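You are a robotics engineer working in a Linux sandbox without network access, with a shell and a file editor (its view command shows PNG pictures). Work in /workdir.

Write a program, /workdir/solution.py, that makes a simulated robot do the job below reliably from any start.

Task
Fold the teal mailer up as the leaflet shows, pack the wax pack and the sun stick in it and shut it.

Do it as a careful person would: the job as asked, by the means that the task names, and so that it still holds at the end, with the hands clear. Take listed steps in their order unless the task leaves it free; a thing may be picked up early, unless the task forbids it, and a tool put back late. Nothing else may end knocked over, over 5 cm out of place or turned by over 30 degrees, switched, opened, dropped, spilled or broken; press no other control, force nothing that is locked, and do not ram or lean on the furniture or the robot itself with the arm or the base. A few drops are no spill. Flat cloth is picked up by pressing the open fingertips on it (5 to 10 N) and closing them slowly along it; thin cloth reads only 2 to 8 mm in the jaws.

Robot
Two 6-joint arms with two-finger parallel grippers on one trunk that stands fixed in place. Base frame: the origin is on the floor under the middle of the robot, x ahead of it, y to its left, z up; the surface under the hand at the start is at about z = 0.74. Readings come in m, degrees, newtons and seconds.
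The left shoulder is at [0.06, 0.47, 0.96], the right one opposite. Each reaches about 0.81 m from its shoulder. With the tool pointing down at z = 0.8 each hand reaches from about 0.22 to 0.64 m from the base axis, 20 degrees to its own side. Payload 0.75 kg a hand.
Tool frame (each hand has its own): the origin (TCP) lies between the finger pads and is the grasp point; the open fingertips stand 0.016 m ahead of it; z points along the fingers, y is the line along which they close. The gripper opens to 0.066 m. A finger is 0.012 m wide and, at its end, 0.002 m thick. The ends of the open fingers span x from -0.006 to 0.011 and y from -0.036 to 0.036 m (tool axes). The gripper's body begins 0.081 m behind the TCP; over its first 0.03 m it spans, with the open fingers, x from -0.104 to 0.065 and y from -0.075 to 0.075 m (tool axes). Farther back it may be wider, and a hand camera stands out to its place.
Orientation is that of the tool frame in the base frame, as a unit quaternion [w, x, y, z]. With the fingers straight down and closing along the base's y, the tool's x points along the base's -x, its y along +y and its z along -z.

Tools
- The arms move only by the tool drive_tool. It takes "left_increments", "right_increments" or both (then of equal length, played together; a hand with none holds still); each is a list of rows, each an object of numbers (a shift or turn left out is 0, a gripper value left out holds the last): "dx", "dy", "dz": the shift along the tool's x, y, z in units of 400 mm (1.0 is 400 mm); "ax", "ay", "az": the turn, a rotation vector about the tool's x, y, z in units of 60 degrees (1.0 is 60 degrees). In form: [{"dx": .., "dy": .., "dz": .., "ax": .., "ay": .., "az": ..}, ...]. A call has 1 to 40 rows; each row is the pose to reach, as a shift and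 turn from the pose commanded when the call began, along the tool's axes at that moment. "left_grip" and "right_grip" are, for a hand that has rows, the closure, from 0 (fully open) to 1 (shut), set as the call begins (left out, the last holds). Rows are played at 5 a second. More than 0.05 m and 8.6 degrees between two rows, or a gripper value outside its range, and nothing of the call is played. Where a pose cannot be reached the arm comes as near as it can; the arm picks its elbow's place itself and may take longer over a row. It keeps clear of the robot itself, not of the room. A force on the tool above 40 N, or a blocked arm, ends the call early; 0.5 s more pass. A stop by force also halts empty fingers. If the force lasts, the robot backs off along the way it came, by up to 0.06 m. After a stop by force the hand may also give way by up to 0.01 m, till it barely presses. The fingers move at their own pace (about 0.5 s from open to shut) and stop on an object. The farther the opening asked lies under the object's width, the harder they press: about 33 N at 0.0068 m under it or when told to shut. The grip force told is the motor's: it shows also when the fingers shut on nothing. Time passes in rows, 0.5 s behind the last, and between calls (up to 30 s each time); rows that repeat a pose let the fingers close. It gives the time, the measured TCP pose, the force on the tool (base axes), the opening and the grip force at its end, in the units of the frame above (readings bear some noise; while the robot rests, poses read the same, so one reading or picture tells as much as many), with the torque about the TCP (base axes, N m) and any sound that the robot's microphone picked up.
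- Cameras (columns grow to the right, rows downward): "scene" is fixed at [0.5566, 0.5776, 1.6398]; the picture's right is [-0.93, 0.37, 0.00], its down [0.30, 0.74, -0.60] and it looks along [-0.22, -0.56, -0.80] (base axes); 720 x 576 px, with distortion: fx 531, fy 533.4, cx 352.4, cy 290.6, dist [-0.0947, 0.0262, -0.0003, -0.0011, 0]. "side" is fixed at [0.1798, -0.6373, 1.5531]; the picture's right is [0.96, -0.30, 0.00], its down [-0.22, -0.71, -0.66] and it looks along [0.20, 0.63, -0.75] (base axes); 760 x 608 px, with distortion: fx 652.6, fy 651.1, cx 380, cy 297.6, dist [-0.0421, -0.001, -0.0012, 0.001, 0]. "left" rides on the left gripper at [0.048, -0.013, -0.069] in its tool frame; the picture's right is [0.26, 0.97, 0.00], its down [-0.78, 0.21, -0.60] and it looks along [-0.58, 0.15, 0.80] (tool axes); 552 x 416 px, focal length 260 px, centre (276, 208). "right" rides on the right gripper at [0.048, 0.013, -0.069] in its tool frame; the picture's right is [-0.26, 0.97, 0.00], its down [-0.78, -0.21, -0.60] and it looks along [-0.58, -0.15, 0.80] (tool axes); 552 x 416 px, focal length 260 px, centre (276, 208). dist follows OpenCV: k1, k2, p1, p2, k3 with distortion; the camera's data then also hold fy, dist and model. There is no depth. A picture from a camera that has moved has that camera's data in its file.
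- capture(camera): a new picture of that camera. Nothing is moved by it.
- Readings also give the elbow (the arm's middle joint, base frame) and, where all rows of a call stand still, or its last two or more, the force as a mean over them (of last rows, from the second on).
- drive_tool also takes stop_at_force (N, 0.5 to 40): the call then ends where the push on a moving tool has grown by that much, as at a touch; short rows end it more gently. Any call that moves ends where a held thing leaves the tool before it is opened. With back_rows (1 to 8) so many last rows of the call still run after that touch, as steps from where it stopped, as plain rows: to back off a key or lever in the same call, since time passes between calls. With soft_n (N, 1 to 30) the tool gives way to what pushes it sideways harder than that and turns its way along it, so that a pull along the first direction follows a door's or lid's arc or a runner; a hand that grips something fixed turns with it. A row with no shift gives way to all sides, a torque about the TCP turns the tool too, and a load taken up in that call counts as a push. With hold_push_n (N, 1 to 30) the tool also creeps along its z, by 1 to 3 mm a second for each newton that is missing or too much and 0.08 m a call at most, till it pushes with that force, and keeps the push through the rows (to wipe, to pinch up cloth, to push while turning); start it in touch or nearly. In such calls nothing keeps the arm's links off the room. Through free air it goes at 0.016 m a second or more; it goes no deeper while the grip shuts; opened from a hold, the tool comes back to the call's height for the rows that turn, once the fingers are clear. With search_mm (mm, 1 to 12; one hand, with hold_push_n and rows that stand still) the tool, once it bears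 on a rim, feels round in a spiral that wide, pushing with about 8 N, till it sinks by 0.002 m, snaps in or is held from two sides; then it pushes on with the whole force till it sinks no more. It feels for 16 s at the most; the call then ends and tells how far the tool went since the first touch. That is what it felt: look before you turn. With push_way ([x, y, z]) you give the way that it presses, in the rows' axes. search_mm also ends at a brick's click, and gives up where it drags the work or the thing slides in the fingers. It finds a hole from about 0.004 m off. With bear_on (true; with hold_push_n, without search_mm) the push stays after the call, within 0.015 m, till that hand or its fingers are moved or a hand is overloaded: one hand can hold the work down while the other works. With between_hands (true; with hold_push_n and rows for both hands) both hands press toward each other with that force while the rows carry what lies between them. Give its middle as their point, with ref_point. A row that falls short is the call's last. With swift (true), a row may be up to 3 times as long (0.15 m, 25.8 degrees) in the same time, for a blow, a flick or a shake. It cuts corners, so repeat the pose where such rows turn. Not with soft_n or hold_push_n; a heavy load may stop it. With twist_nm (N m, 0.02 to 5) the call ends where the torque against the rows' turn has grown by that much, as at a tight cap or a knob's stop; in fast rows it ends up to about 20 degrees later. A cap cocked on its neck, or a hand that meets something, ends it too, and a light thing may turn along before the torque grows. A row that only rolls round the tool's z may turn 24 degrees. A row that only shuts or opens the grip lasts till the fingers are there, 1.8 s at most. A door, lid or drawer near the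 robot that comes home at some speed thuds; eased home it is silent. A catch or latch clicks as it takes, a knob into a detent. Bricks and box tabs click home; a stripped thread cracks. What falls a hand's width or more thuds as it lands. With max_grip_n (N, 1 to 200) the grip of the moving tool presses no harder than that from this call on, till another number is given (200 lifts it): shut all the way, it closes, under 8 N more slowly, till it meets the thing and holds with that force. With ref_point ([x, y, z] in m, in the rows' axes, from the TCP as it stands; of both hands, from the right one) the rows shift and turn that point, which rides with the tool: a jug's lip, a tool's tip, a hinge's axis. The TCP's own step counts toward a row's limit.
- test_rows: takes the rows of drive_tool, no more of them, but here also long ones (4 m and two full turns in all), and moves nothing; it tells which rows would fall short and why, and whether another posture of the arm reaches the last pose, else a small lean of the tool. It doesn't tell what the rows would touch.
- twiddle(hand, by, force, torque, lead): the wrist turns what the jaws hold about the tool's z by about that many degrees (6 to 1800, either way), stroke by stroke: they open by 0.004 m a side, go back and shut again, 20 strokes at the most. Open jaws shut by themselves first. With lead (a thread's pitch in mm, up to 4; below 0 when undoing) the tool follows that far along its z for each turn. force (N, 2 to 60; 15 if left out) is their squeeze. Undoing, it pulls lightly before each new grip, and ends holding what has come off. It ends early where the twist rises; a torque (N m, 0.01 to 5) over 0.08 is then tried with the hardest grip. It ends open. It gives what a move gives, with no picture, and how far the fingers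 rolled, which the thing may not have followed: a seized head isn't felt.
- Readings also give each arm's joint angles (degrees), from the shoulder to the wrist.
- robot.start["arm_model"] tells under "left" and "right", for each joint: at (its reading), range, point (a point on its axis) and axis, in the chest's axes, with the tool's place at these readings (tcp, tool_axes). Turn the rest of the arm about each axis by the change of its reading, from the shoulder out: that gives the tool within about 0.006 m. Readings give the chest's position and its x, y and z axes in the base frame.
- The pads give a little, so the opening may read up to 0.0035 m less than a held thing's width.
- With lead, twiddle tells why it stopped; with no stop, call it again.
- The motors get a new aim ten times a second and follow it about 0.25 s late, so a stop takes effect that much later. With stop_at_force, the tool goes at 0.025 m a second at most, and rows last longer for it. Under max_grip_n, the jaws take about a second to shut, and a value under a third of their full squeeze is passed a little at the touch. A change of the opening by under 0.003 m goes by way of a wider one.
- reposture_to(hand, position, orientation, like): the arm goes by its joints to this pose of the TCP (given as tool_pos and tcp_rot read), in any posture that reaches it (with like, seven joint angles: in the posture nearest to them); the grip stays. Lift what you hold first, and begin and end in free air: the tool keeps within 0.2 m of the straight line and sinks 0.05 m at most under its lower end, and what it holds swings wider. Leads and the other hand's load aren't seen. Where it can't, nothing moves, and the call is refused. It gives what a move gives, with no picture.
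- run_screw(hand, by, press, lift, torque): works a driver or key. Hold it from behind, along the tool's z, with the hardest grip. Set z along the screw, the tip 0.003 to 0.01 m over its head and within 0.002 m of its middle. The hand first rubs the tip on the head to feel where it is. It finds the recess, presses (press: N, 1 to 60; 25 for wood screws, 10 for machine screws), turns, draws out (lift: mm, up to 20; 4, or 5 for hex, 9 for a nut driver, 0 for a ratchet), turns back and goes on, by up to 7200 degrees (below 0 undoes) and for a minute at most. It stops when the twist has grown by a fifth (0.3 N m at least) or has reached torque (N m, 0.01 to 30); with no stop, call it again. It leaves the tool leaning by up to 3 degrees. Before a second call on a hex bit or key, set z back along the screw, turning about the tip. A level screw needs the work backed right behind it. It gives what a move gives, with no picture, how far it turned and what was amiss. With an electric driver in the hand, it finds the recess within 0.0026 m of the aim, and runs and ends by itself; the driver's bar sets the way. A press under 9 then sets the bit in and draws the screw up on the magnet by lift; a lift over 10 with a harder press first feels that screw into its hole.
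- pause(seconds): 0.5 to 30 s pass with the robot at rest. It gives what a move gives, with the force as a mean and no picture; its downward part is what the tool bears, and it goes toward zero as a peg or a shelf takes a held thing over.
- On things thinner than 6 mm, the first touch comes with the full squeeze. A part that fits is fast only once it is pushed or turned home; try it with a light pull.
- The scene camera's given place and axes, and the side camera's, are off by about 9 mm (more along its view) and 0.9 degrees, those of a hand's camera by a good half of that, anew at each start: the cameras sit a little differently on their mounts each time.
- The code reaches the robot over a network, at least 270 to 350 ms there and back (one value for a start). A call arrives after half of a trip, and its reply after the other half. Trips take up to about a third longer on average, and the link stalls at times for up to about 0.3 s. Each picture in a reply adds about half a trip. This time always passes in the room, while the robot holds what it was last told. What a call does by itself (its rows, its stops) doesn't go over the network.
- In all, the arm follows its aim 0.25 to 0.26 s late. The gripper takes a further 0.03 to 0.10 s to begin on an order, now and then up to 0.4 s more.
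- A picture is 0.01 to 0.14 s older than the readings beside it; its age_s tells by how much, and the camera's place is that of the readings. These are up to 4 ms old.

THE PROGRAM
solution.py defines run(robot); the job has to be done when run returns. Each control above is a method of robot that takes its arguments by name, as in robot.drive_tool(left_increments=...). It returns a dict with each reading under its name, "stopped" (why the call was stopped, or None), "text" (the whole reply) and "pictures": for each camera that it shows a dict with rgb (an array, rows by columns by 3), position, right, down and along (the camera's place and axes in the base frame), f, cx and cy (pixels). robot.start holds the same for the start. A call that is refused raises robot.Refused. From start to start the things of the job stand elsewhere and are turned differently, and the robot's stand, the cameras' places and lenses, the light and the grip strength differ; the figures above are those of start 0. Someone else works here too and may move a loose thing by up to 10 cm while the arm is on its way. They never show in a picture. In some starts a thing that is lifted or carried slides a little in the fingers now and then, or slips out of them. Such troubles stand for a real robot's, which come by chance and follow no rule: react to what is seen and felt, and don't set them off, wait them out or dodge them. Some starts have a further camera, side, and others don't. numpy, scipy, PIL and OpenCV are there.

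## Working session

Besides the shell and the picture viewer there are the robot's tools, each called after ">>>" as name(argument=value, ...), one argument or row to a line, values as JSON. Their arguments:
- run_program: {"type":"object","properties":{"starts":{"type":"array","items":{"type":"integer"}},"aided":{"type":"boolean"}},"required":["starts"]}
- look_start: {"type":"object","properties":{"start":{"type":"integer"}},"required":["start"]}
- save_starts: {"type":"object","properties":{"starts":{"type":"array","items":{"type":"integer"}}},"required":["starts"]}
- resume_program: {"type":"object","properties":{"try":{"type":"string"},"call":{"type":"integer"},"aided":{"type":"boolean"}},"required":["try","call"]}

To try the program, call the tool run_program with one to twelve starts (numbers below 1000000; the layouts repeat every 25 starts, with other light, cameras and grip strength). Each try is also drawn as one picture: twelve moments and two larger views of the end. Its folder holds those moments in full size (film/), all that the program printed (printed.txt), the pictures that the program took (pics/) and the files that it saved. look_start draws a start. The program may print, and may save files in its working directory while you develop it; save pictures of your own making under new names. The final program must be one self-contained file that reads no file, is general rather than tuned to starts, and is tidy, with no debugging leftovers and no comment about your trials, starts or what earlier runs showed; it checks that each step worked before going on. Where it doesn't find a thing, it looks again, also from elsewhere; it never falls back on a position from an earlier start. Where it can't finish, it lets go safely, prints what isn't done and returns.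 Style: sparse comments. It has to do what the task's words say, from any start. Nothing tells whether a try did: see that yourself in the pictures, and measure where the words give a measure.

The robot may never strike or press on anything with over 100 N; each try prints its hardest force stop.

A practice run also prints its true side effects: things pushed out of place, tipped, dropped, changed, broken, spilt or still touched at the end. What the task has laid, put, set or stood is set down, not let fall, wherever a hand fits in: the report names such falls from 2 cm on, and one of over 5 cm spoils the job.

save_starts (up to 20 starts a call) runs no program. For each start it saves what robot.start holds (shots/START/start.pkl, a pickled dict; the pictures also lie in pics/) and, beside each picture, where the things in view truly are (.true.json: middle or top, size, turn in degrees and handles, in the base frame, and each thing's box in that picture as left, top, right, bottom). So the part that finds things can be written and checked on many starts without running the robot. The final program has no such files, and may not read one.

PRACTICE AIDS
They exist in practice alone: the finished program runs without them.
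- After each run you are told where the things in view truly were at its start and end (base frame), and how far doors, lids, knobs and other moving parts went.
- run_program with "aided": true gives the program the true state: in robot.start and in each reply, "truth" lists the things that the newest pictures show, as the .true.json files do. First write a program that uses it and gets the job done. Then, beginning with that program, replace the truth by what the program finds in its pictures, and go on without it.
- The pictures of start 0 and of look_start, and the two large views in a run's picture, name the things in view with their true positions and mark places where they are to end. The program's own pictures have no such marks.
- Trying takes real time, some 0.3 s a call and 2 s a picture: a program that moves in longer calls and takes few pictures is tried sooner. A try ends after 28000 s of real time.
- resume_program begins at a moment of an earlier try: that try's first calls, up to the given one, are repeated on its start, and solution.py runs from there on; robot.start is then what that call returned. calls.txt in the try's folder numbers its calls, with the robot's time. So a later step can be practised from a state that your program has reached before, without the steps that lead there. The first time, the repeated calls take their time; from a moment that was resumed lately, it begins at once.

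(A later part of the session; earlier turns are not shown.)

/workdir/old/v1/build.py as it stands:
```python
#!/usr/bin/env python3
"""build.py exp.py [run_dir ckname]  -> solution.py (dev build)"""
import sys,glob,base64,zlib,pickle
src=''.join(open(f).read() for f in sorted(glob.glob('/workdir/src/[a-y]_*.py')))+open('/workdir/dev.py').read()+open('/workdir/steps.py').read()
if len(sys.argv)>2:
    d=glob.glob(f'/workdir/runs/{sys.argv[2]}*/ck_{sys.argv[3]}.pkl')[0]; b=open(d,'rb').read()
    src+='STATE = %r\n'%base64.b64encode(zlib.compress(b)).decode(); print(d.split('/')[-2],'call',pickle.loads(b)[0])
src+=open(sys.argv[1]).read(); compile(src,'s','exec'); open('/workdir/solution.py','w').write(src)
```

```bash
cd /workdir && cat src/e_rig.py src/f_job.py
```

```text
TIP = np.array([3.7, 0.0, 17.0]) * MM
FULL_WIDTH = 0.066
PLAY = np.radians([0.35, 0.65, 0.46, 0.18, 0.13, 0.3])
STIFFNESS = np.array([85, 260, 260, 55, 80, 30])
TURNING = [0, 1, 3, 4, 5, 6]


def read_pose(reply, hand):
    w, x, y, z = reply[hand + '_tcp_rot']
    return pose(reply[hand + '_tool_pos'], Rotation.from_quat([x, y, z, w]).as_matrix())


class Arm:
    """Kinematics of one arm as it is read, and the errors between that and the truth."""
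    # Joint zeros, the arm's footing, the camera on the hand.
    SPREAD = np.r_[0.02, 0.01, 0.01, 0.05, 0.05, 0.05, 0.008, 0.005, 0.002, [0.006] * 3, [0.004] * 3, [0.006] * 3]

    def __init__(self, start, hand):
        model = start['arm_model'][hand]
        chest = pose(start['chest position'], np.array(start['chest axes']).T)
        self.hand = hand
        self.zero = np.radians(model['at'])[TURNING]
        self.range = np.radians(model['range'])[TURNING]
        self.points = place(chest, np.array(model['point'])[TURNING])
        self.axes = np.array([chest[:3, :3] @ unit(model['axis'][j]) for j in TURNING])
        self.home = chest @ pose(model['tcp'], turn(turn_of(np.array(model['tool_axes']).T)))
        self.mount = inv(read_pose(start, hand)) @ Picture(hand, start['pictures'][hand]).told
        self.errors = np.zeros(18)
        self.mount_errors = []
        self.read(start)
        self.told = read_pose(start, hand)
        self.aimed = self.q.copy()
        self.lead = np.zeros(6)
        self.push = NO_PUSH

    def chain(self, q):
        T, points, axes = np.eye(4), [], []
        for point, axis, angle in zip(self.points, self.axes, q - self.zero):
            points.append(place(T, point))
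            axes.append(T[:3, :3] @ axis)
            T = T @ about(point, axis * angle)
        T = T @ self.home
        return T, np.vstack([np.cross(axes, place(T, TIP) - points).T, 0.2 * np.transpose(axes)])

    def footing(self, errors):
        return shifted(about(self.points[1], errors[9:12]), errors[6:9])

    def truly(self, q, errors=None):
        errors = self.errors if errors is None else errors
        return self.footing(errors) @ self.chain(q + errors[:6])[0]

    def camera(self, q, errors=None):
        errors = self.errors if errors is None else errors
        return self.truly(q, errors) @ self.mount @ nudge(errors[12:])

    def solve(self, goal, q, wrist=True):
        """Joint readings for a true pose, the wrist bent down; without `wrist`, for the fingertip's place alone."""
        goal, q = inv(self.footing(self.errors)) @ goal, q + self.errors[:6]
        n = 6 if wrist else 3
        for _ in range(60):
            T, J = self.chain(q)
            miss = np.r_[place(goal, TIP) - place(T, TIP), 0.2 * turn_of(goal[:3, :3] @ T[:3, :3].T)][:n]
            if np.linalg.norm(miss) < 3e-5:
                break
            dq = np.linalg.solve(J[:n, :n].T @ J[:n, :n] + 2e-5 * np.eye(n), J[:n, :n].T @ miss)
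            q[:n] += dq / max(1, np.abs(dq).max() / 0.3)
        if wrist and q[4] < 0:
            q[3:] = q[3] + np.pi, -q[4], q[5] + np.pi
        q = np.radians(wrap(np.degrees(q - self.errors[:6])))
        if np.linalg.norm(miss) > 2 * MM or np.any(np.abs(q - self.range.mean(1)) > np.ptp(self.range, axis=1) / 2):
            raise Trouble(f'the {self.hand} hand cannot reach {np.round(goal[:3, 3], 3)}')
        return q

    def strain(self, q, push):
        """How far the soft joints must be led for the fingertip to exert this force."""
        return self.chain(q)[1][:3].T @ push / STIFFNESS

    def rows(self, path):
        twists = [twist(inv(self.told) @ self.chain(q)[0]) for q in path]
        return [dict(zip(('dx', 'dy', 'dz', 'ax', 'ay', 'az'), map(float, np.r_[v[:3] / 0.4, np.degrees(v[3:]) / 60])))
                for v in twists]

    def read(self, reply):
        q = np.radians(reply[self.hand + '_joint angles'])[TURNING]
        T, J = self.chain(q)
        miss = np.array(reply[self.hand + '_tool_pos']) - T[:3, 3]
        self.q = q + J[:3].T @ np.linalg.solve(J[:3] @ J[:3].T + 0.004 * np.eye(3), miss)
        self.width = reply[self.hand + '_grip_width']
        self.force = np.array(reply[self.hand + '_ft_force'])

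    @property
    def now(self):
        return self.truly(self.q)

    @property
    def command(self):
        return self.aimed + self.lead + self.strain(self.aimed, self.push)

    @property
    def goal(self):
        return self.truly(self.aimed)


class Rig:
    """Moves the arms in true coordinates and takes pictures with true camera poses."""

    def __init__(self, robot):
        self.robot = robot
        self.arms = {hand: Arm(robot.start, hand) for hand in HANDS}
        self.fixed = {name: np.zeros(6) for name in ('scene', 'side') if name in robot.start['pictures']}
        self.woods = {name: wood_tint(Picture(name, data)) for name, data in robot.start['pictures'].items()}
        self.views = []
        self.blanks = []
        self.clicks = 0
        self.carrying = False

    def drive(self, paths, **options):
        """Plays joint paths; goes on where a pinched flap has only slid out of the fingers."""
        paths = self.subdivided(paths)
        while length := len(next(iter(paths.values()))):
            for hand, path in paths.items():
                options[hand + '_increments'] = self.arms[hand].rows(path[:40])
            try:
                reply = self.robot.drive_tool(**options)
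            except self.robot.Refused as refusal:
                self.halt(paths, None)
                raise Trouble(f'a move was refused: {refusal}')
            self.clicks += 'click' in str(reply.get('heard'))
            for hand, arm in self.arms.items():
                arm.read(reply)
                if hand in paths:
                    arm.told = read_pose(reply, hand) if reply['stopped'] else arm.chain(paths[hand][:40][-1])[0]
            if reply['stopped'] and ('left the tool' not in reply['stopped'] or self.carrying):
                self.halt(paths, reply)
                raise Trouble(f'a move was stopped: {reply["stopped"]}')
            if short := [hand for hand in paths if f'{hand} hand out of reach' in reply['text']]:
                self.halt(short, reply)
                raise Trouble(f'the {short[0]} hand fell short')
            done = min(length, 40)
            if reply['stopped']:
                away = sum(np.abs(np.array(path[:40]) - self.arms[hand].q).sum(1) for hand, path in paths.items())
                done = min(int(away.argmin()) + 1, length - 1)
            paths = self.subdivided({hand: path[done:] for hand, path in paths.items()})

    def subdivided(self, paths):
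        fine = {hand: [] for hand in paths}
        last = {hand: (self.arms[hand].told, self.arms[hand].q) for hand in paths}
        for row in zip(*paths.values()):
            poses = {hand: (self.arms[hand].chain(q)[0], q) for hand, q in zip(paths, row)}
            count = int(max(np.max(np.divide(gap(last[hand][0], poses[hand][0]), (0.042, 7.6))) for hand in paths)) + 1
            for hand, q in zip(paths, row):
                fine[hand] += list(np.linspace(last[hand][1], q, count + 1)[1:])
            last = poses
        return fine

    def halt(self, hands, reply):
        for hand in hands:
            arm = self.arms[hand]
            arm.told = read_pose(reply, hand) if reply else arm.told
            arm.aimed, arm.lead, arm.push = arm.q.copy(), np.zeros(6), NO_PUSH

    def move(self, left=None, right=None, speed=100, spin=30, hold=0, swing=False, **options):
        """Takes the tools through lists of true poses, in step, at `speed` mm/s and `spin` degrees/s.

        Each pose comes paired with the force that the fingertip is to exert there.
        Only with `swing` may a wrist go the long way round.
        """
        ways = {}
        for (hand, arm), way in zip(self.arms.items(), (left, right)):
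            if way is not None:
                ways[hand] = [(arm.goal, arm.push, arm.aimed)]
                for T, push in way if isinstance(way, list) else [way]:
                    last, _, before = ways[hand][-1]
                    q = arm.solve(T, before)
                    if not swing and np.degrees(np.abs(q - before)[3:].max()) > 1.5 * gap(last, T)[1] + 60:
                        raise Trouble(f'the {hand} wrist is at its limit')
                    ways[hand].append((T, push, q))
        legs = max(map(len, ways.values())) - 1
        ways = {hand: way + way[-1:] * (legs + 1 - len(way)) for hand, way in ways.items()}

        def rows(a, b):
            shift, angle = gap(a[0], b[0])
            joint = np.degrees(np.abs(b[2] - a[2]).max())
            times = shift / MM / speed, angle / spin, joint / spin / 1.2, np.linalg.norm(a[1] - b[1]) / 25, 0.1
            return int(np.ceil(5 * max(times) - 0.01))
        counts = [max(rows(*way[i:i + 2]) for way in ways.values()) for i in range(legs)]
        plans = {}
        for hand, way in ways.items():
            arm = self.arms[hand]
            q, lead, path = arm.aimed, arm.lead, []
            strained = q + arm.strain(q, arm.push)
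            for (A, first, a), (B, second, b), count in zip(way, way[1:], counts):
                for t in np.arange(1, count + 1) / count:
                    push = first + t * (second - first)
                    q = arm.solve(between(A, B, t), a + t * (b - a), wrist=False)
                    step = q + arm.strain(q, push) - strained
                    strained, lead = strained + step, np.clip(lead + 6 * step, -PLAY, PLAY)
                    path.append(strained + lead)
            plans[hand] = q, lead, push, path + path[-1:] * hold
        for hand, plan in plans.items():
            self.arms[hand].aimed, self.arms[hand].lead, self.arms[hand].push = plan[:3]
        self.drive({hand: plan[3] for hand, plan in plans.items()}, **options)

    def miss(self, hand):
        arm = self.arms[hand]
        return place(arm.now, TIP) - place(arm.goal, TIP)

    def settle(self, *hands, within=1.2, tries=4):
        """In free air, corrects what friction has left of the last move."""
        for _ in range(tries):
            paths = {}
            for hand in hands:
                arm = self.arms[hand]
                if np.linalg.norm(self.miss(hand)) > within * MM:
                    J = arm.chain(arm.q)[1][:3, :3]
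                    short = np.r_[np.linalg.solve(J.T @ J + 0.002 * np.eye(3), J.T @ -self.miss(hand)), 0, 0, 0]
                    lag = arm.aimed + arm.lead - arm.q
                    slack = np.where(np.abs(short) > 0.0012, np.maximum(0.85 * PLAY - lag * np.sign(short), 0), 0)
                    arm.lead = np.clip(arm.lead + 0.8 * short + slack * np.sign(short), -2.5 * PLAY, 2.5 * PLAY)
                    paths[hand] = [arm.aimed + arm.lead]
            if not paths:
                return
            self.drive(paths)

    def look(self, camera):
        picture = Picture(camera, self.robot.capture(camera=camera)['pictures'][camera])
        picture.wood = self.woods[camera]
        if camera in self.arms:
            picture.joints = self.arms[camera].q.copy()
        return self.posed(picture)

    def posed(self, picture):
        if picture.camera in self.arms:
            picture.pose = self.arms[picture.camera].camera(picture.joints)
        else:
            picture.pose = picture.told @ nudge(self.fixed[picture.camera])
        return picture

    def calibrate(self):
        """Fits the arms' and cameras' errors, and the blank's places, to all views of the flat blank."""
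        names = list(self.arms) + list(self.fixed)
        parts = [arm.errors for arm in self.arms.values()] + list(self.fixed.values()) + self.blanks
        cuts = np.cumsum([len(part) for part in parts])[:-1]

        def misfit(v):
            split = np.split(v, cuts)
            errors, blanks = dict(zip(names, split)), split[len(names):]
            out = []
            for picture, lying, seen, weight in self.views:
                e = errors[picture.camera]
                if picture.camera in self.arms:
                    C = self.arms[picture.camera].camera(picture.joints, e)
                else:
                    C = picture.told @ nudge(e)
                out.append(soft(weight @ twist(inv(on_table(*blanks[lying]) @ seen) @ C), 3))
            for hand, arm in self.arms.items():
                out.append(errors[hand] / Arm.SPREAD)
                if arm.mount_errors:
                    out.append((errors[hand][12:] - np.median(arm.mount_errors, 0)) / np.repeat([0.4 * MM, 0.004], 3))
            out += [errors[name] / [0.006, 0.006, 0.012, 0.012, 0.012, 0.012] for name in self.fixed]
            return np.concatenate(out)
        scale = np.r_[np.full(cuts[len(names) - 1], 0.01), [0.01, 0.01, 1] * len(self.blanks)]
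        fit = least_squares(misfit, np.concatenate(parts), x_scale=scale, max_nfev=15, ftol=1e-3)
        split = np.split(fit.x, cuts)
        for name, errors in zip(names, split):
            if name in self.arms:
                self.arms[name].errors = errors
            else:
                self.fixed[name] = errors
        self.blanks = split[len(names):]
        return np.linalg.norm(fit.fun[:6 * len(self.views)].reshape(-1, 6), axis=1)


BASE = on_table(0, 0, 0)
HAND_CORNERS = np.array([(-110, 22, -90), (-110, -22, -90), (68, 0, -68), (5, 77, -72), (5, -77, -72)]) * MM


def pointing(heading, tilt, roll=0.0):
    """Tool axes: fingers `tilt` degrees off straight down toward `heading`; at roll 0 the jaws are level."""
    return (turn(UP * np.radians(heading)) @ turn([0, -np.radians(tilt), 0])
            @ np.diag([-1.0, 1, -1]) @ turn(UP * np.radians(roll)))


def leaning(forward, inward):
    """Angles of a tool that points down, leans by so much and closes along x."""
    R = aim([np.tan(np.radians(forward)), -np.tan(np.radians(inward)), -1], [1, 0, 0])
    heading, tilt = np.degrees(np.arctan2(R[1, 2], R[0, 2])), np.degrees(np.arccos(-R[2, 2]))
    return heading, tilt, np.degrees(turn_of(pointing(heading, tilt).T @ R)[2])


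class Hand:
    """One arm, addressed in millimetres of the mailer's frame and as if it were the left one."""

    def __init__(self, job, name):
        self.job, self.rig, self.arm = job, job.rig, job.rig.arms[name]
        self.name, self.side = name, SIDES[name]

    @property
    def other(self):
        return self.job.hands[OTHER[self.name]]

    def own(self, panel):
        return f'{self.name} {panel}'

    def at(self, point, angles, finger=0.0, push=NO_PUSH, frame=None):
        """Pose and push with the fingertip at `point`; `finger` is that tip's distance from the jaws' middle."""
        frame, mirror = self.job.frame if frame is None else frame, np.array([1, self.side, 1])
        R = pointing(self.side * angles[0], angles[1], self.side * angles[2])
        tip = TIP + [0, self.side * finger * MM, 0]
        return frame @ pose(mirror * point * MM - R @ tip, R), frame[:3, :3] @ (mirror * push)

    def tip(self):
        return place(inv(self.job.frame) @ self.arm.now, TIP) / MM * [1, self.side, 1]

    def closure(self, width):
        return {} if width is None else {self.name + '_grip': float(np.clip(1 - width * MM / FULL_WIDTH, 0, 1))}

    def go(self, *way, jaws=None, within=None, **options):
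        self.rig.move(**{self.name: list(way)}, **self.closure(jaws), **options)
        if within:
            self.rig.settle(self.name, within=within)

    def grip(self, width, rows=3, **options):
        self.rig.drive({self.name: [self.arm.command] * rows}, **self.closure(width), **options)

    def bear(self, force):
        self.go((self.arm.goal, -force * UP))

    def lift(self, height):
        T = self.arm.goal
        self.go((shifted(T, 2 * MM * UP), NO_PUSH), (shifted(T, height * MM * UP), NO_PUSH), speed=60)

    def aside(self, angles=None, jaws=None):
        """To a place beside the mailer where the wrist is free to swing, and there to these angles."""
        frame = on_table(np.clip(self.job.frame[0, 3], 0.37, 0.42), self.job.frame[1, 3], 0)
        T, _ = self.at((-20, 240, 130), angles or (0, 0, 0), frame=frame)
        way = [(shifted(self.arm.goal, place(T, TIP) - place(self.arm.goal, TIP)), NO_PUSH)]
        if angles:
            way.append((T, NO_PUSH))
        self.go(*way, speed=160, spin=50, swing=True)
        if jaws is not None and abs(jaws * MM - self.arm.width) > 2 * MM:
            self.grip(jaws, rows=1)


class Job:
    def __init__(self, robot):
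        self.rig = Rig(robot)
        self.hands = {name: Hand(self, name) for name in HANDS}
        self.left, self.right = self.hands.values()
        self.items = items()
        self.mailer = Mailer(on_table(0.38, 0, 0))
        self.leaflet = np.zeros((0, 2))
        self.pictures = []

    @property
    def frame(self):
        return self.mailer.frame

    @property
    def folds(self):
        return self.mailer.folds

    def together(self, way, **options):
        self.rig.move(*map(way, self.hands.values()), **options)

    def let_set(self, seconds):
        """A crease that is held for a while springs back less."""
        self.rig.robot.pause(seconds=seconds)

    def observe(self, worked=None):
        """Measures the mailer anew; `worked` names the panels just moved and the angles expected of them."""
        self.pictures = [self.rig.look(name) for name in (*self.rig.fixed, *HANDS)]
        self.mailer.fit(self.pictures, worked or {})

    def room(self, low, high):
        """How far ahead (mm) the leaflet begins between these distances to the left."""
        x, y = self.leaflet.T / MM
        return x[(y > low) & (y < high)].min(initial=800)

    def is_cramped(self, T):
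        """Whether a hand at this pose comes near the robot's stand or the leaflet."""
        for x, y, z in place(T, HAND_CORNERS) / MM:
            if (x < 195 and z < 850) or x > self.room(y - 40, y + 40) + 0.3 * (z - TABLE / MM) - 25:
                return True
        return False

    def withdraw(self):
        """Lets go of whatever the hands are at and takes them aside."""
        for hand in sorted(self.hands.values(), key=lambda hand: -hand.tip()[2]):
            try:
                if hand.tip()[1] < 225:
                    hand.bear(0)
                    hand.grip(max(hand.arm.width / MM + 4, 20), max_grip_n=200)
                    T = hand.arm.goal
                    back = shifted(T, -0.07 * T[:3, 2])
                    hand.go((back, NO_PUSH), (shifted(back, max(0.0, 0.09 - hand.tip()[2] * MM) * UP), NO_PUSH), speed=60)
                hand.aside()
            except Trouble as trouble:
                print(f'withdrawing: {trouble}')
        self.rig.carrying = False

    def attempt(self, what, step, done, tries=4):
        for _ in range(tries):
            if done():
                return True
            try:
                step()
            except Trouble as trouble:
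                print(f'{what}: {trouble}')
                self.withdraw()
                self.observe(dict(self.folds))
                for item in self.items:
                    item.find(self.pictures)
        return done()


SURVEY = (((-40, 80, 190), (0, 5, 0)), ((-70, 60, 110), (0, 25, 30)), ((-20, 110, 90), (-90, 15, 0)),
          ((0, 170, 60), (-100, 40, 0)), ((-20, 150, 70), (-100, 45, -80)), ((20, 100, 80), (-125, 30, -70)),
          ((-60, 120, 70), (-80, 15, -100)))


def stand_back(hand):
    return hand.at((270, 430, 230), (0, 0, 0), frame=BASE)


def note_view(rig, picture, coarse):
    """Adds a picture of the flat blank to the calibration."""
    blank = on_table(*rig.blanks[-1])
    if coarse:
        blank = find_blank([picture], rig.blanks[-1][2])[0]
    seen, weight, count = view_of_blank(picture, blank)
    if count >= 50:
        rig.views.append((picture, len(rig.blanks) - 1, seen, weight))


def survey(job):
    """Learns the errors of arms and cameras from views of the flat blank, and where the leaflet stands."""
    rig = job.rig
    rig.move(*map(stand_back, job.hands.values()), speed=200, spin=40, swing=True, left_grip=0.0, right_grip=0.0)
    pictures = [rig.look(name) for name in rig.fixed]
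    blank, match = find_blank(pictures[:1])
    if match < 0.4:
        blank, match = find_blank(pictures + [rig.look(name) for name in HANDS])
    if match < 0.4:
        raise Trouble('the flat mailer is not to be seen')
    rig.views, rig.blanks = [], [np.r_[blank[:2, 3], yaw_of(blank)]]
    for picture in pictures:
        note_view(rig, picture, True)
    above = on_table(np.clip(blank[0, 3], 0.36, 0.39), np.clip(blank[1, 3], -0.05, 0.05), 0)
    for hand in job.hands.values():
        for i, (point, angles) in enumerate(SURVEY):
            hand.go(hand.at(point, angles, frame=above), speed=200, spin=40, hold=1, swing=True)
            picture = rig.look(hand.name)
            mount = camera_on_hand(picture, hand.arm.mount, hand.arm.width)
            if mount is not None:
                hand.arm.mount_errors.append(mount)
            note_view(rig, picture, i == 0)
            misfits = rig.calibrate()
        hand.go(stand_back(hand), speed=200, spin=40, swing=True)
    blank = on_table(*rig.blanks[0])
    again = rig.look('scene')
    seen, _, count = view_of_blank(again, blank)
    moved = np.linalg.norm((again.pose @ inv(seen) - blank)[:2, 3]) > 6 * MM
    if count < 50 or moved or len(rig.views) < 10 or np.median(misfits) > 5:
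        raise Trouble('the views of the flat mailer do not agree')
    job.mailer = Mailer(blank)
    job.leaflet = find_leaflet([rig.posed(view[0]) for view in rig.views])
    job.observe()
    for item in job.items:
        seek(job, item)
```

```bash
cd /workdir && cat src/g_walls.py src/h_sides.py
```

```text
PRESSING = (-100, 40, 0)
BRACING = (-90, 40, 0)
EDGEWISE = (-90, 45, -90)
INSIDE = (0, 10, 180)
OPEN = FULL_WIDTH / MM
FINGER = OPEN / 2
WORK_X = 410
BLANK_MIDDLE = np.array([40.0, 0, 0]) * MM


def moment(angle, length):
    """About what it takes (N mm) to bend a crease of this length so far."""
    return length * 0.0095 * (10 + min(angle, 18 + 0.4 * angle))


def press_down(hand, x, y, force, angles, high):
    hand.go(hand.at((x, y, high), angles), hand.at((x, y, 9), angles), speed=120)
    hand.go(hand.at((x, y, 5), angles), hand.at((x, y, 5), angles, push=-force * UP), speed=30)


def press_spots(job):
    """Points well within the flaps that still lie flat; these slide with a finger, as the floor does not."""
    raised = [hinge for hinge in HINGES if job.folds[hinge] > 12]
    flat = [i for i, name in enumerate(PANELS) if i and not any(hangs_on(name, hinge) for hinge in raised)]
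    P = np.mgrid[-96:260:12, -204:205:12, 0:1].reshape(3, -1).T * MM
    if 'back' in raised or 'front' in raised:
        P = P[(np.abs(P[:, 1]) > 140 * MM) & (np.abs(P[:, 0]) < 20 * MM)]
    ring = 15 * MM * np.array([(cos(a), sin(a), 0) for a in range(0, 360, 30)])
    return P[np.isin(panel_at(P[:, None] + ring), flat).all(1)]


def stroke(job, x):
    """Presses both hands on the card and takes it as far as they can toward lying square, `x` ahead of the robot."""
    start, end, yaw = place(job.frame, BLANK_MIDDLE)[:2], BLANK_MIDDLE[:2] + [x * MM, 0], yaw_of(job.frame)
    way = [(*(start + t * (end - start)), yaw) for t in np.linspace(0, 1, 4)]
    way += [(*end, a) for a in np.linspace(yaw, 0, int(abs(yaw) / 10) + 2)[1:]]
    frames = [on_table(*v) @ nudge([*-BLANK_MIDDLE, 0, 0, 0]) for v in way]
    if len(spots := press_spots(job)) < 2:
        raise Trouble('no flap is left to press on')
    X, Y, _ = np.transpose([place(frame, spots) for frame in frames]) / MM
    ahead = (X > 300) & (X < min(540, job.room(-400, 400) - 70)) & (np.abs(Y) < 230)
    left, right = (ahead & (side * Y > -60) & (np.hypot(X - 60, side * Y - 470) < 610) for side in (1, -1))
    fits = left[:, None] & right & (Y[:, None] - Y > 150)
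    reach = np.cumprod(fits, 2).sum(2)
    span = np.hypot(X[:, None, 0] - X[:, 0], Y[:, None, 0] - Y[:, 0])
    pair = np.unravel_index(np.argmax(np.minimum(reach, 14) - np.abs(span - 290) / 60), reach.shape)
    last = min(reach[pair], 14) - 1
    if last < 1:
        raise Trouble('the mailer lies out of reach')

    def spot(hand, step, z, push=0):
        i = pair[HANDS.index(hand.name)]
        return hand.at((X[i, step], hand.side * Y[i, step], z), PRESSING, push=-push * UP, frame=BASE)
    job.together(lambda hand: spot(hand, 0, 60), speed=150)
    job.together(lambda hand: [spot(hand, 0, 10), spot(hand, 0, 5), spot(hand, 0, 5, 10)], speed=60)
    job.together(lambda hand: [spot(hand, step + 1, 5, 10) for step in range(last)], speed=50, hold=1)
    job.together(lambda hand: [spot(hand, last, 7), spot(hand, last, 60)], speed=60)
    job.mailer.frame = frames[last]
    job.together(lambda hand: hand.at((370, 240, 130), PRESSING, frame=BASE), speed=160)
    job.observe()


def square_up(job, x, slack):
    def lies_well():
        dx, dy = job.frame[:2, 3] / MM - [x, 0]
        return abs(dx) < slack and abs(dy) < 25 and abs(yaw_of(job.frame)) < 7
    for _ in range(9):
        if lies_well():
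            return
        for hand in job.hands.values():
            hand.aside(PRESSING, jaws=0)
        stroke(job, x)
    raise Trouble('the mailer does not follow the hands')


def prise_up(hand, x, hinge, length, top, angles=EDGEWISE):
    """Pushes on the edge of a flat flap and leads it up round its hinge; returns the way round."""
    def spot(r, z, inward=0, down=0):
        return hand.at((x, hinge + r, z), angles, FINGER, (0, -inward, -down))

    def arc(t, r=length, push=0):
        return spot(r * cos(t), 1.3 + r * sin(t), push * cos(t), push * sin(t))
    hand.go(spot(length + 12, 40), spot(length + 7, 7), speed=120, within=1.2)
    hand.go(spot(length + 5, 0.5), spot(length + 5, 0.5, 0, 6), spot(length, 1, 10, 5), arc(0, push=8), speed=15, hold=1)
    hand.go(*[arc(t, push=7) for t in np.linspace(10, top, 6)], speed=25)
    return arc


def under_wall(hand, end, t, y, inward=0, extra=0):
    """The lower finger beneath the lid (end 1) or the front wall (end -1), raised by `t` degrees."""
    if end > 0:
        r, below = np.interp(t, (100, 145), (105, 80)), 2
        angles = np.interp(t, (80, 150), (-85, -102)), np.interp(t, (0, 40), (58, 68)), np.interp(t, (10, 90), (-90, 0))
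    else:
        r, below = 47, 2 + 3 * sin(t)
        angles = np.interp(t, (10, 60), (-90, -80)), np.interp(t, (10, 50), (58, 64)), -90
    f = moment(t, 160) / r + extra
    point = end * (49 + r * cos(t) + below * sin(t)), y, max(2.5, 1.3 + r * sin(t) - below * cos(t))
    return hand.at(point, angles, FINGER, (-end * f * sin(t), -inward, f * cos(t)))


def lift_wall(job, hand, end):
    """Bends up a flap at the wall's side, slides a finger under it and lifts the wall off the table."""
    wall, flap = ('back', hand.own('wing')) if end > 0 else ('front', hand.own('front ear'))
    holder = hand.other
    if job.folds[flap] < 9:
        x, hinge, length, top = (168, 72, 54, 60) if end > 0 else (-75, 80, 45, 55)
        press_down(holder, x, 40, 18, (-90 if end > 0 else -105, 40, 0), 40)
        arc = prise_up(hand, x, hinge, length, top)
        hand.go(arc(top - 10, length + 8), arc(top / 3, length + 10), arc(top / 3, length + 35), speed=40)
        holder.lift(15)
        job.observe({flap: 13 if end > 0 else 28})
        if job.folds[flap] < 6:
            raise Trouble(f'the {flap} stayed flat')
    press_down(holder, -24, 15, 25, (-88, 27, 0), 20)
    angles = (-90, 58, -90)
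    x, y = (160, 70) if end > 0 else (-90, 84)
    hand.go(hand.at((x, 150, 20), angles, FINGER), hand.at((x, 134, 3), angles, FINGER), within=1.2)
    hand.go(hand.at((x, 120, 2), angles, FINGER), under_wall(hand, end, 0, y, 1), speed=30)
    rise, fall = ((10, 20, 30, 45, 60, 75), (60, 45, 26)) if end > 0 else ((10, 20, 30, 45, 62), (40, 18))
    hand.go(*[under_wall(hand, end, t, np.interp(t, (5, 25), (y, 70))) for t in rise], speed=50)
    hand.go(*[under_wall(hand, end, t, 70, extra=-0.5) for t in fall], under_wall(hand, end, fall[-1], 150), speed=80)
    holder.lift(15)
    job.observe({wall: 31 if end > 0 else 25})
    if job.folds[wall] < 13:
        raise Trouble(f'the {wall} wall stayed flat')


def crease_back(job, hand):
    low = job.folds['back'] - 6
    hand.go(under_wall(hand, 1, low, 160), under_wall(hand, 1, low, 67), speed=80)
    hand.go(*[under_wall(hand, 1, t, 67) for t in np.linspace(low, 138, 9)[1:]], speed=50)
    hand.go(under_wall(hand, 1, 145, 67, extra=5), speed=30)
    job.let_set(25)
    hand.go(*[under_wall(hand, 1, t, 67) for t in (140, 120, 100, 85, 70, 60)], under_wall(hand, 1, 60, 160))


def crease_front(job, hand):
    def arc(t, extra=0):
        along, normal = np.array([-cos(t), 0, sin(t)]), np.array([sin(t), 0, cos(t)])
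        point = np.array([-49, -15, 1.3]) + (63 * along - [6, 0, 17] if t < 85 else 47 * along - 5 * normal)
        push = (moment(t, 160) / 50 + extra) * normal - 3 * along * (t < 65)
        return hand.at(point, (0, np.interp(t, (20, 90), (18, 25)), 0), push=push)
    angles = (0, 18, 0)
    hand.aside(angles, jaws=0)
    hand.go(hand.at((-95, 110, 85), angles), hand.at((-114, -15, 65), angles), hand.at((-118, -15, 6), angles), within=1.2)
    hand.go(*map(arc, (20, 35, 48, 60, 75, 90, 105, 120, 135, 144)), speed=40)
    hand.go(arc(147, 5), speed=30)
    job.let_set(25)
    hand.go(*[arc(t, -2) for t in (135, 115, 95, 75, 66)], hand.at((-90, -15, 90), angles),
            hand.at((-80, 130, 110), angles), speed=80)


def raise_wall(job, end):
    """Stands the back (end 1) or front wall up by folding it right over, so that it springs back to upright."""
    wall = 'back' if end > 0 else 'front'
    hand = job.right if end > 0 and job.room(-330, -120) > job.room(120, 330) + 20 else job.left
    x = WORK_X
    if end > 0:
        reach = min(job.room(-110, 110) - 293, job.room(*sorted((hand.side * 120, hand.side * 330))) - 283)
        x = np.clip(reach, 305, 360)

    def get_ready(x):
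        square_up(job, x, 12)
        hand.other.aside(PRESSING, jaws=0)
        hand.aside(EDGEWISE, jaws=OPEN)
        job.observe()
    get_ready(x if job.folds[wall] < 13 else max(x, 350))
    if job.folds[wall] < 13:
        lift_wall(job, hand, end)
        if job.frame[0, 3] < 0.333:
            get_ready(350)
    hand.other.go(hand.other.at((-5, 143, 40), BRACING), jaws=60)
    press_down(hand.other, -5, 143, 25, BRACING, 20)
    (crease_back if end > 0 else crease_front)(job, hand)
    hand.other.lift(40)
    for each in job.hands.values():
        each.aside()
    job.observe({wall: 85})


def fold_ear(job, hand, end):
    wall = job.folds['back' if end > 0 else 'front']

    def spot(inside, y, e=0, force=0, r=17):
        t = np.interp(e, (90, 160), (wall, min(wall, 68)))
        along, normal = np.array([end * cos(t), 0, sin(t)]), np.array([-end * sin(t), 0, cos(t)])
        if end > 0:
            angles = np.interp(e, (0, 45, 90, 140), (-90, -80, -68, -61)), 51, np.interp(e, (30, 90, 130), (-45, -65, -80))
        else:
            angles = np.interp(e, (45, 90, 130, 162), (-82, -84, -92, -106)), 53, np.interp(e, (90, 130), (-28, -20))
        point = np.array([end * 49, y, 1.3]) + r * along + inside * normal
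        return hand.at((*point[:2], max(point[2], 16)), angles, 0, force * (cos(e) * normal - [0, sin(e), 0]))

    def arc(e):
        s = np.interp(e, (60, 130), (33, 26))
        return spot(s * sin(e) - 1.3 * cos(e) - 5 * np.tanh(3 * cos(e)), 80 + s * cos(e) + 1.3 * sin(e), e, moment(e, 58) / s)
    hand.go(spot(10, 200, r=70), spot(-22, 150, r=25), spot(-22, 115), spin=45, within=2)
    hand.go(*map(arc, (0, 20, 45, 70, 95, 120, 140, 155, 170 if end > 0 else 163)), speed=40)
    job.let_set(10)
    hand.go(*map(arc, (150, 120, 90)), spot(30, 150, 50, r=25), spot(20, 200, 50, r=90), speed=80)


def unfolded_ears(job, hand):
    return [end for end, ear in ((1, 'back ear'), (-1, 'front ear')) if job.folds[hand.own(ear)] < 65]


def fold_ears(job, hand):
    square_up(job, WORK_X, 28)
    holder = hand.other
    hand.aside((-90, 51, -45), jaws=0)
    holder.aside(INSIDE, jaws=30)
    job.observe()
    holder.go(holder.at((-10, 120, 90), INSIDE))
    press_down(holder, -3, 34, 22, INSIDE, 80)
    for end in unfolded_ears(job, hand):
        fold_ear(job, hand, end)
        if end < 0:
            break
        job.observe({hand.own('back ear'): 92})
    holder.lift(80)
    holder.go(holder.at((-20, 200, 100), INSIDE))
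    for each in job.hands.values():
        each.aside()
    job.observe({hand.own('back ear'): 92, hand.own('front ear'): 86})


CLAMPING = (-90, 42, 180)
ROLLING = (0, 22, 180)
SIDE_PANELS = ('outer', 'top', 'inner')


def on_inner_wall(outer, top, inner, r):
    """Point (y, z) on the outside of the inner wall, `r` from its hinge, and the way in which it folds."""
    def toward(angle):
        return np.array([cos(angle), sin(angle)])
    normal = toward(outer + top + inner + 90)
    hinge = np.array([83.2, 1.3]) + 63.2 * toward(outer) + 6.8 * toward(outer + top)
    return hinge + r * toward(outer + top + inner) - 1.3 * normal, normal


def clamp_front(job, hand):
    """Pinches the front wall, which stands it upright and holds the mailer."""
    x = -49 - 55 * cos(job.folds['front'])
    hand.go(hand.at((x - 10, 110, 110), CLAMPING))
    hand.go(hand.at((x, 40, 80), CLAMPING), hand.at((x, 26, 49), CLAMPING), speed=60, within=1.2)
    hand.grip(0)
    hand.bear(10)
    if hand.arm.width < 0.4 * MM:
        raise Trouble('the front wall is not between the fingers')
    job.mailer.frame = job.frame @ nudge([0.9 * (x + 49) * MM, 0, 0, 0, 0, 0])
    job.observe({'front': 90})


def unclamp_front(hand):
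    hand.bear(0)
    hand.grip(30)
    hand.go(hand.at((-52, 45, 85), CLAMPING), hand.at((-60, 150, 110), CLAMPING))
    hand.aside()


def push_back_upright(job, hand):
    angles = (-112, 50, 90)
    hand.aside(angles, jaws=0)
    behind = 49 + 48 * cos(job.folds['back']) / sin(job.folds['back']) + 16
    way = [hand.at((behind + 20, 230, 100), angles), hand.at((behind + 20, 170, 70), angles), hand.at((behind, 70, 48), angles)]
    hand.go(*way)
    hand.go(hand.at((55, 70, 48), angles), speed=40)
    hand.go(*way[::-1])
    hand.aside(EDGEWISE, jaws=OPEN)
    job.observe({'back': 86})


def lift_side(job, hand):
    """Bends up the inner wall, slides a finger under it and lifts the whole side flap."""
    x, angles = -28, (-88, 52, -90)

    def spot(y, z, push=(0, 0)):
        return hand.at((x, y, z), angles, FINGER, (0, *push))
    arc = prise_up(hand, x, 150, 63.7, 42, (-88, 45, -90))
    hand.go(arc(48, 60, 3), speed=25)
    hand.go(arc(35, 68), arc(15, 72), spot(224, 4), spot(219, 2.5), spot(198, 2.5), speed=50)
    stages = (3, 10, 12), (20, 12, 12), (40, 14, 14), (60, 16, 16), (85, 18, 18)
    hand.go(*[spot(*point, normal) for point, normal in (on_inner_wall(*folds, 44) for folds in stages)], speed=50)
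    hand.go(spot(115, 105), spot(165, 95), spot(215, 90))


def roll_side(job, hand):
    """Rolls the lifted flap over the ears with the back of the inner finger."""
    width = 36

    def spot(y, z, push=(0, 0)):
        return hand.at((-2, y, z), ROLLING, width / 2, (0, *push))
    folds = [job.folds[hand.own(panel)] for panel in SIDE_PANELS]
    y, z = on_inner_wall(*folds, 62)[0][0], on_inner_wall(*folds, 15)[0][1]
    hand.go(hand.at((-22, y + 85, z + 30), ROLLING), spot(y + 35, z), jaws=width)

    def pressing(*stage, force=2):
        point, normal = on_inner_wall(*stage)
        return spot(*point, force * normal)
    hand.go(pressing(65, 15, 15, 18), pressing(90, 25, 15, 16), pressing(90, 52, 15, 14), pressing(90, 78, 15, 13),
            pressing(90, 95, 18, 13, force=4), speed=25)
    job.let_set(5)
    hand.go(pressing(90, 90, 35, 24), spot(55, 34, (0, -2)), speed=30)


def latch_side(job, hand):
    """Pinches the doubled wall at its foot and rocks it, so that the tabs drop into their slots."""
    angles = (0, 17, 180)

    def rocked(angle, push=0):
        T, push = hand.at((6, 80, 14), angles, push=-push * UP)
        return about(place(T, TIP), job.frame[:3, 0] * np.radians(hand.side * angle)) @ T, push
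    clicks = job.rig.clicks
    hand.go(hand.at((6, 54, 12), angles, 16), speed=25, jaws=32)
    hand.go(rocked(0), speed=15, hold=3, jaws=0)
    for angle in (10, -6, 13):
        hand.go(rocked(angle, 10), hold=2)
        if job.rig.clicks > clicks:
            break
    hand.go(rocked(0), jaws=25)
    hand.go(hand.at((6, 80, 85), ROLLING), hand.at((-30, 190, 120), ROLLING))


def side_is_up(job, hand):
    outer, top, inner = (job.folds[hand.own(panel)] for panel in SIDE_PANELS)
    return outer > 80 and outer + top + inner > 255


def fold_side(job, hand):
    outer, top, inner = map(hand.own, SIDE_PANELS)
    hand.aside(EDGEWISE, jaws=OPEN)
    hand.other.aside(CLAMPING, jaws=33)
    job.observe()
    clamp_front(job, hand.other)
    if job.folds['back'] < 85:
        push_back_upright(job, hand)
    if job.folds[outer] < 25:
        lift_side(job, hand)
        job.observe({outer: 44, top: 9, inner: 9})
    if job.folds[outer] < 25:
        raise Trouble('the side flap stayed down')
    hand.aside(ROLLING)
    roll_side(job, hand)
    latch_side(job, hand)
    hand.aside()
    unclamp_front(hand.other)
    job.observe({outer: 90, top: 82, inner: 98, 'front': 88})
```

```bash
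cd /workdir && cat src/i_items.py src/j_lid.py src/z_run.py; cat build.py; cat x1.py
```

```text
PACKING = (0, 14, 180)
PARKED = (440, 440)
PARKED_HEADING = 50


def seek(job, item):
    """Finds the item in the latest pictures, else by looking over the table with the hands."""
    if item.find(job.pictures):
        return
    for point in ((330, 300, 230), (430, 380, 230), (330, 200, 230)):
        for hand in job.hands.values():
            hand.aside((0, 0, 0))
            hand.go(hand.at(point, (0, 0, 0), frame=BASE), speed=160)
        job.observe()
        if item.find(job.pictures):
            return
    raise Trouble(f'the {item.name} is not to be seen')


def grasp_of(hand, item, tilts):
    """The item's frame, turned end for end if that suits the wrist, and the tool's angles in it."""
    easy = hand.arm.solve(hand.at((*PARKED, 60), (PARKED_HEADING, 14, 180), frame=BASE)[0], hand.arm.aimed)
    found = []
    for rank, tilt in enumerate(tilts):
        for frame in (item.frame, item.frame @ nudge([0, 0, 0, 0, 0, np.pi])):
            angles = (0, tilt, 180)
            try:
                low, high = (hand.at((2, 0, z), angles, frame=frame)[0] for z in (8, 110))
                q = np.degrees([hand.arm.solve(T, easy) for T in (low, high)])
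            except Trouble:
                continue
            awkward = (q[:, 4].min() < 18 or np.abs(q[:, 5]).max() > 165) + 2 * hand.job.is_cramped(low)
            found.append((1000 * awkward + 60 * rank + abs(q[0, 5] - np.degrees(easy[5])), frame, angles))
    if not found:
        raise Trouble(f'the {item.name} is out of reach')
    return min(found, key=lambda grasp: grasp[0])[1:]


def level_way(start, end):
    """A straight way along which the tool keeps its lean."""
    angle = turn_of(end[0][:3, :3] @ start[0][:3, :3].T)
    return [(pose(start[0][:3, 3] + t * (end[0] - start[0])[:3, 3], turn(t * angle) @ start[0][:3, :3]), NO_PUSH)
            for t in np.linspace(0, 1, 6)]


def pick(job, hand, item, tilts):
    """Grips the item across its width, looking again on the way down; returns its frame and the tool's angles."""
    hand.aside(PACKING, jaws=OPEN)
    frame, angles = grasp_of(hand, item, tilts)
    heights = [110, 45]
    for _ in range(6):
        hand.go(hand.at((2, 0, heights[0]), angles, frame=frame), speed=130, spin=50, swing=heights[0] > 100)
        if not item.find([job.rig.look(hand.name)]):
            raise Trouble(f'the {item.name} is no longer there')
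        aimed, (frame, angles) = frame, grasp_of(hand, item, tilts)
        shift, angle = gap(aimed, frame)
        if shift > 12 * MM or angle > 15:
            heights = [110, 45]
        elif not (heights := heights[1:]):
            break
    else:
        raise Trouble(f'the {item.name} does not stay in place')
    hand.go(hand.at((2, 0, 30), angles, frame=frame), hand.at((2, 0, 8), angles, frame=frame), speed=60, within=1.5)
    hand.grip(0, rows=7, max_grip_n=20)
    if abs(hand.arm.width - item.size[1]) > 5 * MM:
        hand.grip(OPEN, max_grip_n=200)
        hand.lift(100)
        raise Trouble(f'the {item.name} is not between the fingers')
    job.rig.carrying = True
    return frame, angles


def release(job, hand, width):
    job.rig.carrying = False
    hand.grip(width, max_grip_n=200)


def nearest_hand(job, item):
    return job.left if item.frame[1, 3] > 0 else job.right


def is_parked(item):
    x, y = item.frame[:2, 3] / MM
    return abs(y) > 405 and 300 < x < 520


def park(job, item):
    """Puts the item where neither the card nor the hands pass."""
    seek(job, item)
    hand = nearest_hand(job, item)
    frame, angles = pick(job, hand, item, (14, 0, 28))
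    over, down = [hand.at((*PARKED, z), (PARKED_HEADING, *angles[1:]), frame=BASE) for z in (20, 7.5)]
    hand.go(*level_way(hand.at((2, 0, 20), angles, frame=frame), over), down, speed=80, hold=1)
    release(job, hand, OPEN)
    hand.lift(100)
    hand.aside()
    job.observe()
    seek(job, item)


def is_packed(job, item):
    corners = place(inv(job.frame) @ item.frame, item.corners) / MM
    return np.all(np.abs(corners[:, :2]) < (53, 56))


def pack(job, item):
    seek(job, item)
    hand = nearest_hand(job, item)
    hand.other.aside(PACKING)
    frame, angles = pick(job, hand, item, (14,))
    y = hand.side * item.slot

    def held(z):
        T, push = hand.at((6, y, z), PACKING)
        return about(place(T, TIP), job.frame[:3, 0] * np.radians(5) * np.sign(item.slot)) @ T, push
    hand.go(*level_way(hand.at((2, 0, 20), angles, frame=frame), hand.at((0, 170, 22), PACKING)))
    hand.go(hand.at((0, 150, 92), PACKING), held(92), held(22), speed=80, within=1.2)
    hand.go(held(10.5), speed=30, hold=1)
    release(job, hand, item.size[1] / MM + 4)
    hand.go(held(100), hand.at((-10, 150, 120), PACKING))
    hand.aside()
    job.observe()
    seek(job, item)


SIDELONG = (-90, 67, 180)
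ASTRIDE = 38


def lid_x(job):
    return 49 + 63 * cos(job.folds['back'])


def lid_gape(job):
    return 180 - job.folds['back'] - job.folds['lid']


def grip_lid(job, hand):
    x, angles = lid_x(job), (-90, 52, 180)
    hand.go(hand.at((x, 170, 190), angles), jaws=60)
    hand.go(hand.at((x, 70, 170), angles), hand.at((x, 10, 151), angles), speed=80, within=2)
    hand.grip(0)
    hand.bear(15)


def on_wing(job, hand, angle, width):
    point = lid_x(job) - 40 * sin(angle) + 3.6 * cos(angle) - 1.2, 72 + 40 * cos(angle) + 3.5 * sin(angle), 106
    return hand.at(point, SIDELONG, width / 2, (-cos(angle), -sin(angle), 0))


def fold_wing(job, hand):
    """Sweeps the wing round with one finger and pinches it flat on the lid, which then stays held."""
    x, width = lid_x(job), 56
    hand.go(hand.at((x + 22, 170, 150), SIDELONG, width / 2), spin=45, jaws=width)
    hand.go(hand.at((x + 18, 112, 106), SIDELONG, width / 2), within=2)
    hand.go(*[on_wing(job, hand, angle, width) for angle in (0, 25, 50, 75, 100, 125, 150, 165)], speed=40)
    hand.go(hand.at((x - 1.5, 32, 106), SIDELONG), speed=45, hold=4, jaws=0)
    hand.bear(15)


def release_wing(job, hand):
    hand.bear(0)
    hand.go(on_wing(job, hand, 130, 60), speed=60, jaws=60)
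    hand.go(on_wing(job, hand, 95, 60), on_wing(job, hand, 60, 60), hand.at((lid_x(job) - 5, 170, 150), SIDELONG))
    hand.aside()


def fold_tuck(job, hand):
    x = lid_x(job)

    def turned(fold, y=49, z=191):
        T, push = hand.at((x, y, z), (-90, 76, 180))
        return about(place(job.frame, np.array([x, 0, 158.5]) * MM), -job.frame[:3, 1] * np.radians(fold)) @ T, push
    hand.bear(0)
    hand.go(hand.at((x, 60, 185), (-90, 60, 180)), turned(0), jaws=26, within=2)
    hand.grip(0)
    hand.go(*map(turned, (20, 40, 60, 80, 100, 118)), spin=40)
    job.let_set(3)
    hand.go(*map(turned, (100, 85, 70)), spin=40)
    hand.grip(30, rows=2)
    hand.go(turned(70, 140, 215))


def flaps_are_in(job):
    return min(job.folds['left wing'], job.folds['right wing']) > 85 and job.folds['tuck'] > 45


def fold_flaps(job):
    left, right = job.left, job.right
    for hand in (left, right):
        hand.aside(SIDELONG)
    job.observe()
    tuck_is_flat = job.folds['tuck'] <= 45
    if tuck_is_flat:
        grip_lid(job, right)
    fold_wing(job, left)
    if tuck_is_flat:
        fold_tuck(job, right)
    fold_wing(job, right)
    for hand in (right, left):
        release_wing(job, hand)
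    job.observe({'left wing': 102, 'right wing': 100, 'tuck': 62})


def hold_wall(hand):
    angles = (-90, 48, 90)
    hand.go(hand.at((-15, 130, 100), angles), hand.at((-15, 81, 76), angles), within=1.2)
    hand.go(hand.at((-15, 81, 67), angles), hand.at((-15, 81, 67), angles, push=-12 * UP), speed=30)


def on_lid(job, hand, gape, inset, forward, off=2.5, push=1.0):
    """The rear finger on the lid, `inset` from its ridge, with the lid `gape` degrees open."""
    normal = np.array([sin(gape), cos(gape)])
    x, z = [lid_x(job), 64] + (94.5 - inset) * np.array([-cos(gape), sin(gape)]) + off * normal
    angles = leaning(forward, np.interp(gape, (30, 90), (15, 32)))
    return hand.at((x, 20, z), angles, ASTRIDE / 2, (-push * normal[0], 0, -push * normal[1]))


def astride(job, hand, gape, fold):
    """One finger on the lid and the other on the tuck, bending it in by `fold` degrees."""
    forward = np.interp(gape, (25, 50, 90), (28, 8, -8))
    inset = (2.5 + ASTRIDE * sin(gape - fold + forward) - 2.5 * cos(fold)) / -sin(fold)
    return on_lid(job, hand, gape, inset, forward)


def shut_lid(job):
    hand, holder = job.left, job.right
    holder.aside((-90, 48, 90), jaws=0)
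    hand.aside(leaning(0, 45), jaws=ASTRIDE)
    job.observe()
    hold_wall(holder)
    gape = lid_gape(job)
    if gape > 25:
        hand.go(hand.at((20, 170, 225), leaning(0, 45)), on_lid(job, hand, gape, -38, -8, 7), spin=45, within=2)
        hand.go(on_lid(job, hand, gape, -16, -8, 7), on_lid(job, hand, gape, 8, -8, 5), speed=30)
        stages = (78, 108), (66, 110), (54, 110), (42, 110), (34, 110), (25, 106)
        hand.go(*[astride(job, hand, *stage) for stage in stages if stage[0] < gape],
                on_lid(job, hand, 22, 26, 10), speed=30)
    else:
        hand.go(hand.at((-20, 100, 140), leaning(0, 15)), on_lid(job, hand, gape + 10, 22, -4))
    hand.go(on_lid(job, hand, 16, 22, -4), on_lid(job, hand, 7, 22, -8), on_lid(job, hand, -1, 22, -8, push=6), speed=20)
    job.let_set(25)
    for each in (hand, holder):
        each.lift(60)
        each.aside()
    job.observe({'lid': 180 - job.folds['back'], 'tuck': 90, 'left wing': 90, 'right wing': 90})


def stages(job):
    """What is to be done, in the leaflet's order: name, step, and the test that it is done."""
    yield 'finding the mailer', partial(survey, job), lambda: all(item.frame is not None for item in job.items)
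    for item in job.items:
        yield f'making room for the {item.name}', partial(park, job, item), partial(is_parked, item)
    yield 'raising the back wall', partial(raise_wall, job, 1), lambda: job.folds['back'] > 55
    yield 'raising the front wall', partial(raise_wall, job, -1), lambda: job.folds['front'] > 55
    for hand in (job.left, job.right):
        yield f'folding the {hand.name} ears', partial(fold_ears, job, hand), lambda hand=hand: not unfolded_ears(job, hand)
    for hand in (job.right, job.left):
        yield f'folding the {hand.name} side', partial(fold_side, job, hand), partial(side_is_up, job, hand)
    for item in job.items:
        yield f'packing the {item.name}', partial(pack, job, item), partial(is_packed, job, item)
    yield 'folding the wings and the tuck', partial(fold_flaps, job), partial(flaps_are_in, job)
    yield 'shutting the lid', partial(shut_lid, job), lambda: lid_gape(job) < 4


def work(job):
    plan = list(stages(job))
    for index, stage in enumerate(plan):
        if not job.attempt(*stage):
            print('Not done:', '; '.join(name for name, *_ in plan[index:]))
            return
    print('The mailer is folded, packed and shut.')


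def run(robot):
    work(Job(robot))
#!/usr/bin/env python3
"""build.py final | build.py 'python settings' [run_prefix index] -> solution.py"""
import sys,glob,base64,zlib,pickle
src=''.join(open(f).read() for f in sorted(glob.glob('/workdir/src/[a-z]_*.py')))
if sys.argv[1]!='final':
    src+=open('/workdir/dev.py').read()
    if len(sys.argv)>2:
        d=glob.glob(f'/workdir/runs/{sys.argv[2]}*/ck_{sys.argv[3]}.pkl')[0]; b=open(d,'rb').read()
        src+='STATE = %r\n'%base64.b64encode(zlib.compress(b)).decode(); print(d.split('/')[-2],'call',pickle.loads(b)['calls'])
    src+=(open(sys.argv[1]).read() if sys.argv[1].endswith('.py') else sys.argv[1])+'\n'
compile(src,'s','exec'); open('/workdir/solution.py','w').write(src)
def run(robot):
    job = resume(robot)
    def ear(hand):
        job.rig.look(hand.name); K = true_mailer(job.rig.robot.truth)[1]
        if hand.own('front ear') not in K: job.rig.look('side'); K = true_mailer(job.rig.robot.truth)[1]
        return round(K.get(hand.own('front ear'), -99))
    for hand in (job.left, job.right):
        holder = hand.other; x, hinge, length = -75, 80, 45
        hand.aside(EDGEWISE, jaws=OPEN); holder.aside(PRESSING, jaws=0); job.observe()
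        press_down(holder, x, 40, 20, (-105, 40, 0), 40)
        for tilt, push, speed in ((45, 12, 25), (28, 12, 25), (14, 12, 25), (28, 7, 25), (28, 12, 70)):
            angles = (-90, tilt, -90); out = []
            def spot(r, z, inward=0, down=0): return hand.at((x, hinge + r, z), angles, FINGER, (0, -inward, -down))
            def arc(t, r=length, push=0): return spot(r * cos(t), 1.3 + r * sin(t), push * cos(t), push * sin(t))
            for k in range(2):
                hand.go(spot(length + 12, 30), spot(length + 7, 7), speed=120, within=1.2)
                hand.go(spot(length + 5, 0.5), spot(length + 5, 0, 0, 6), spot(length, 0, push, 6), speed=15, hold=1)
                hand.go(*[arc(t, push=push) for t in np.linspace(0, 32, 5)], speed=speed, hold=1)
                a = ear(hand)
                hand.go(arc(30, length + 6), arc(25, length + 20), speed=40)
                out.append((a, ear(hand)))
                hand.go(spot(length + 10, 45), spot(30, 40), spot(30, 3), spot(30, 3, 0, 4), spot(30, 20), speed=100)
            say(hand.name, tilt, push, speed, out)
        holder.lift(30); holder.aside()
```

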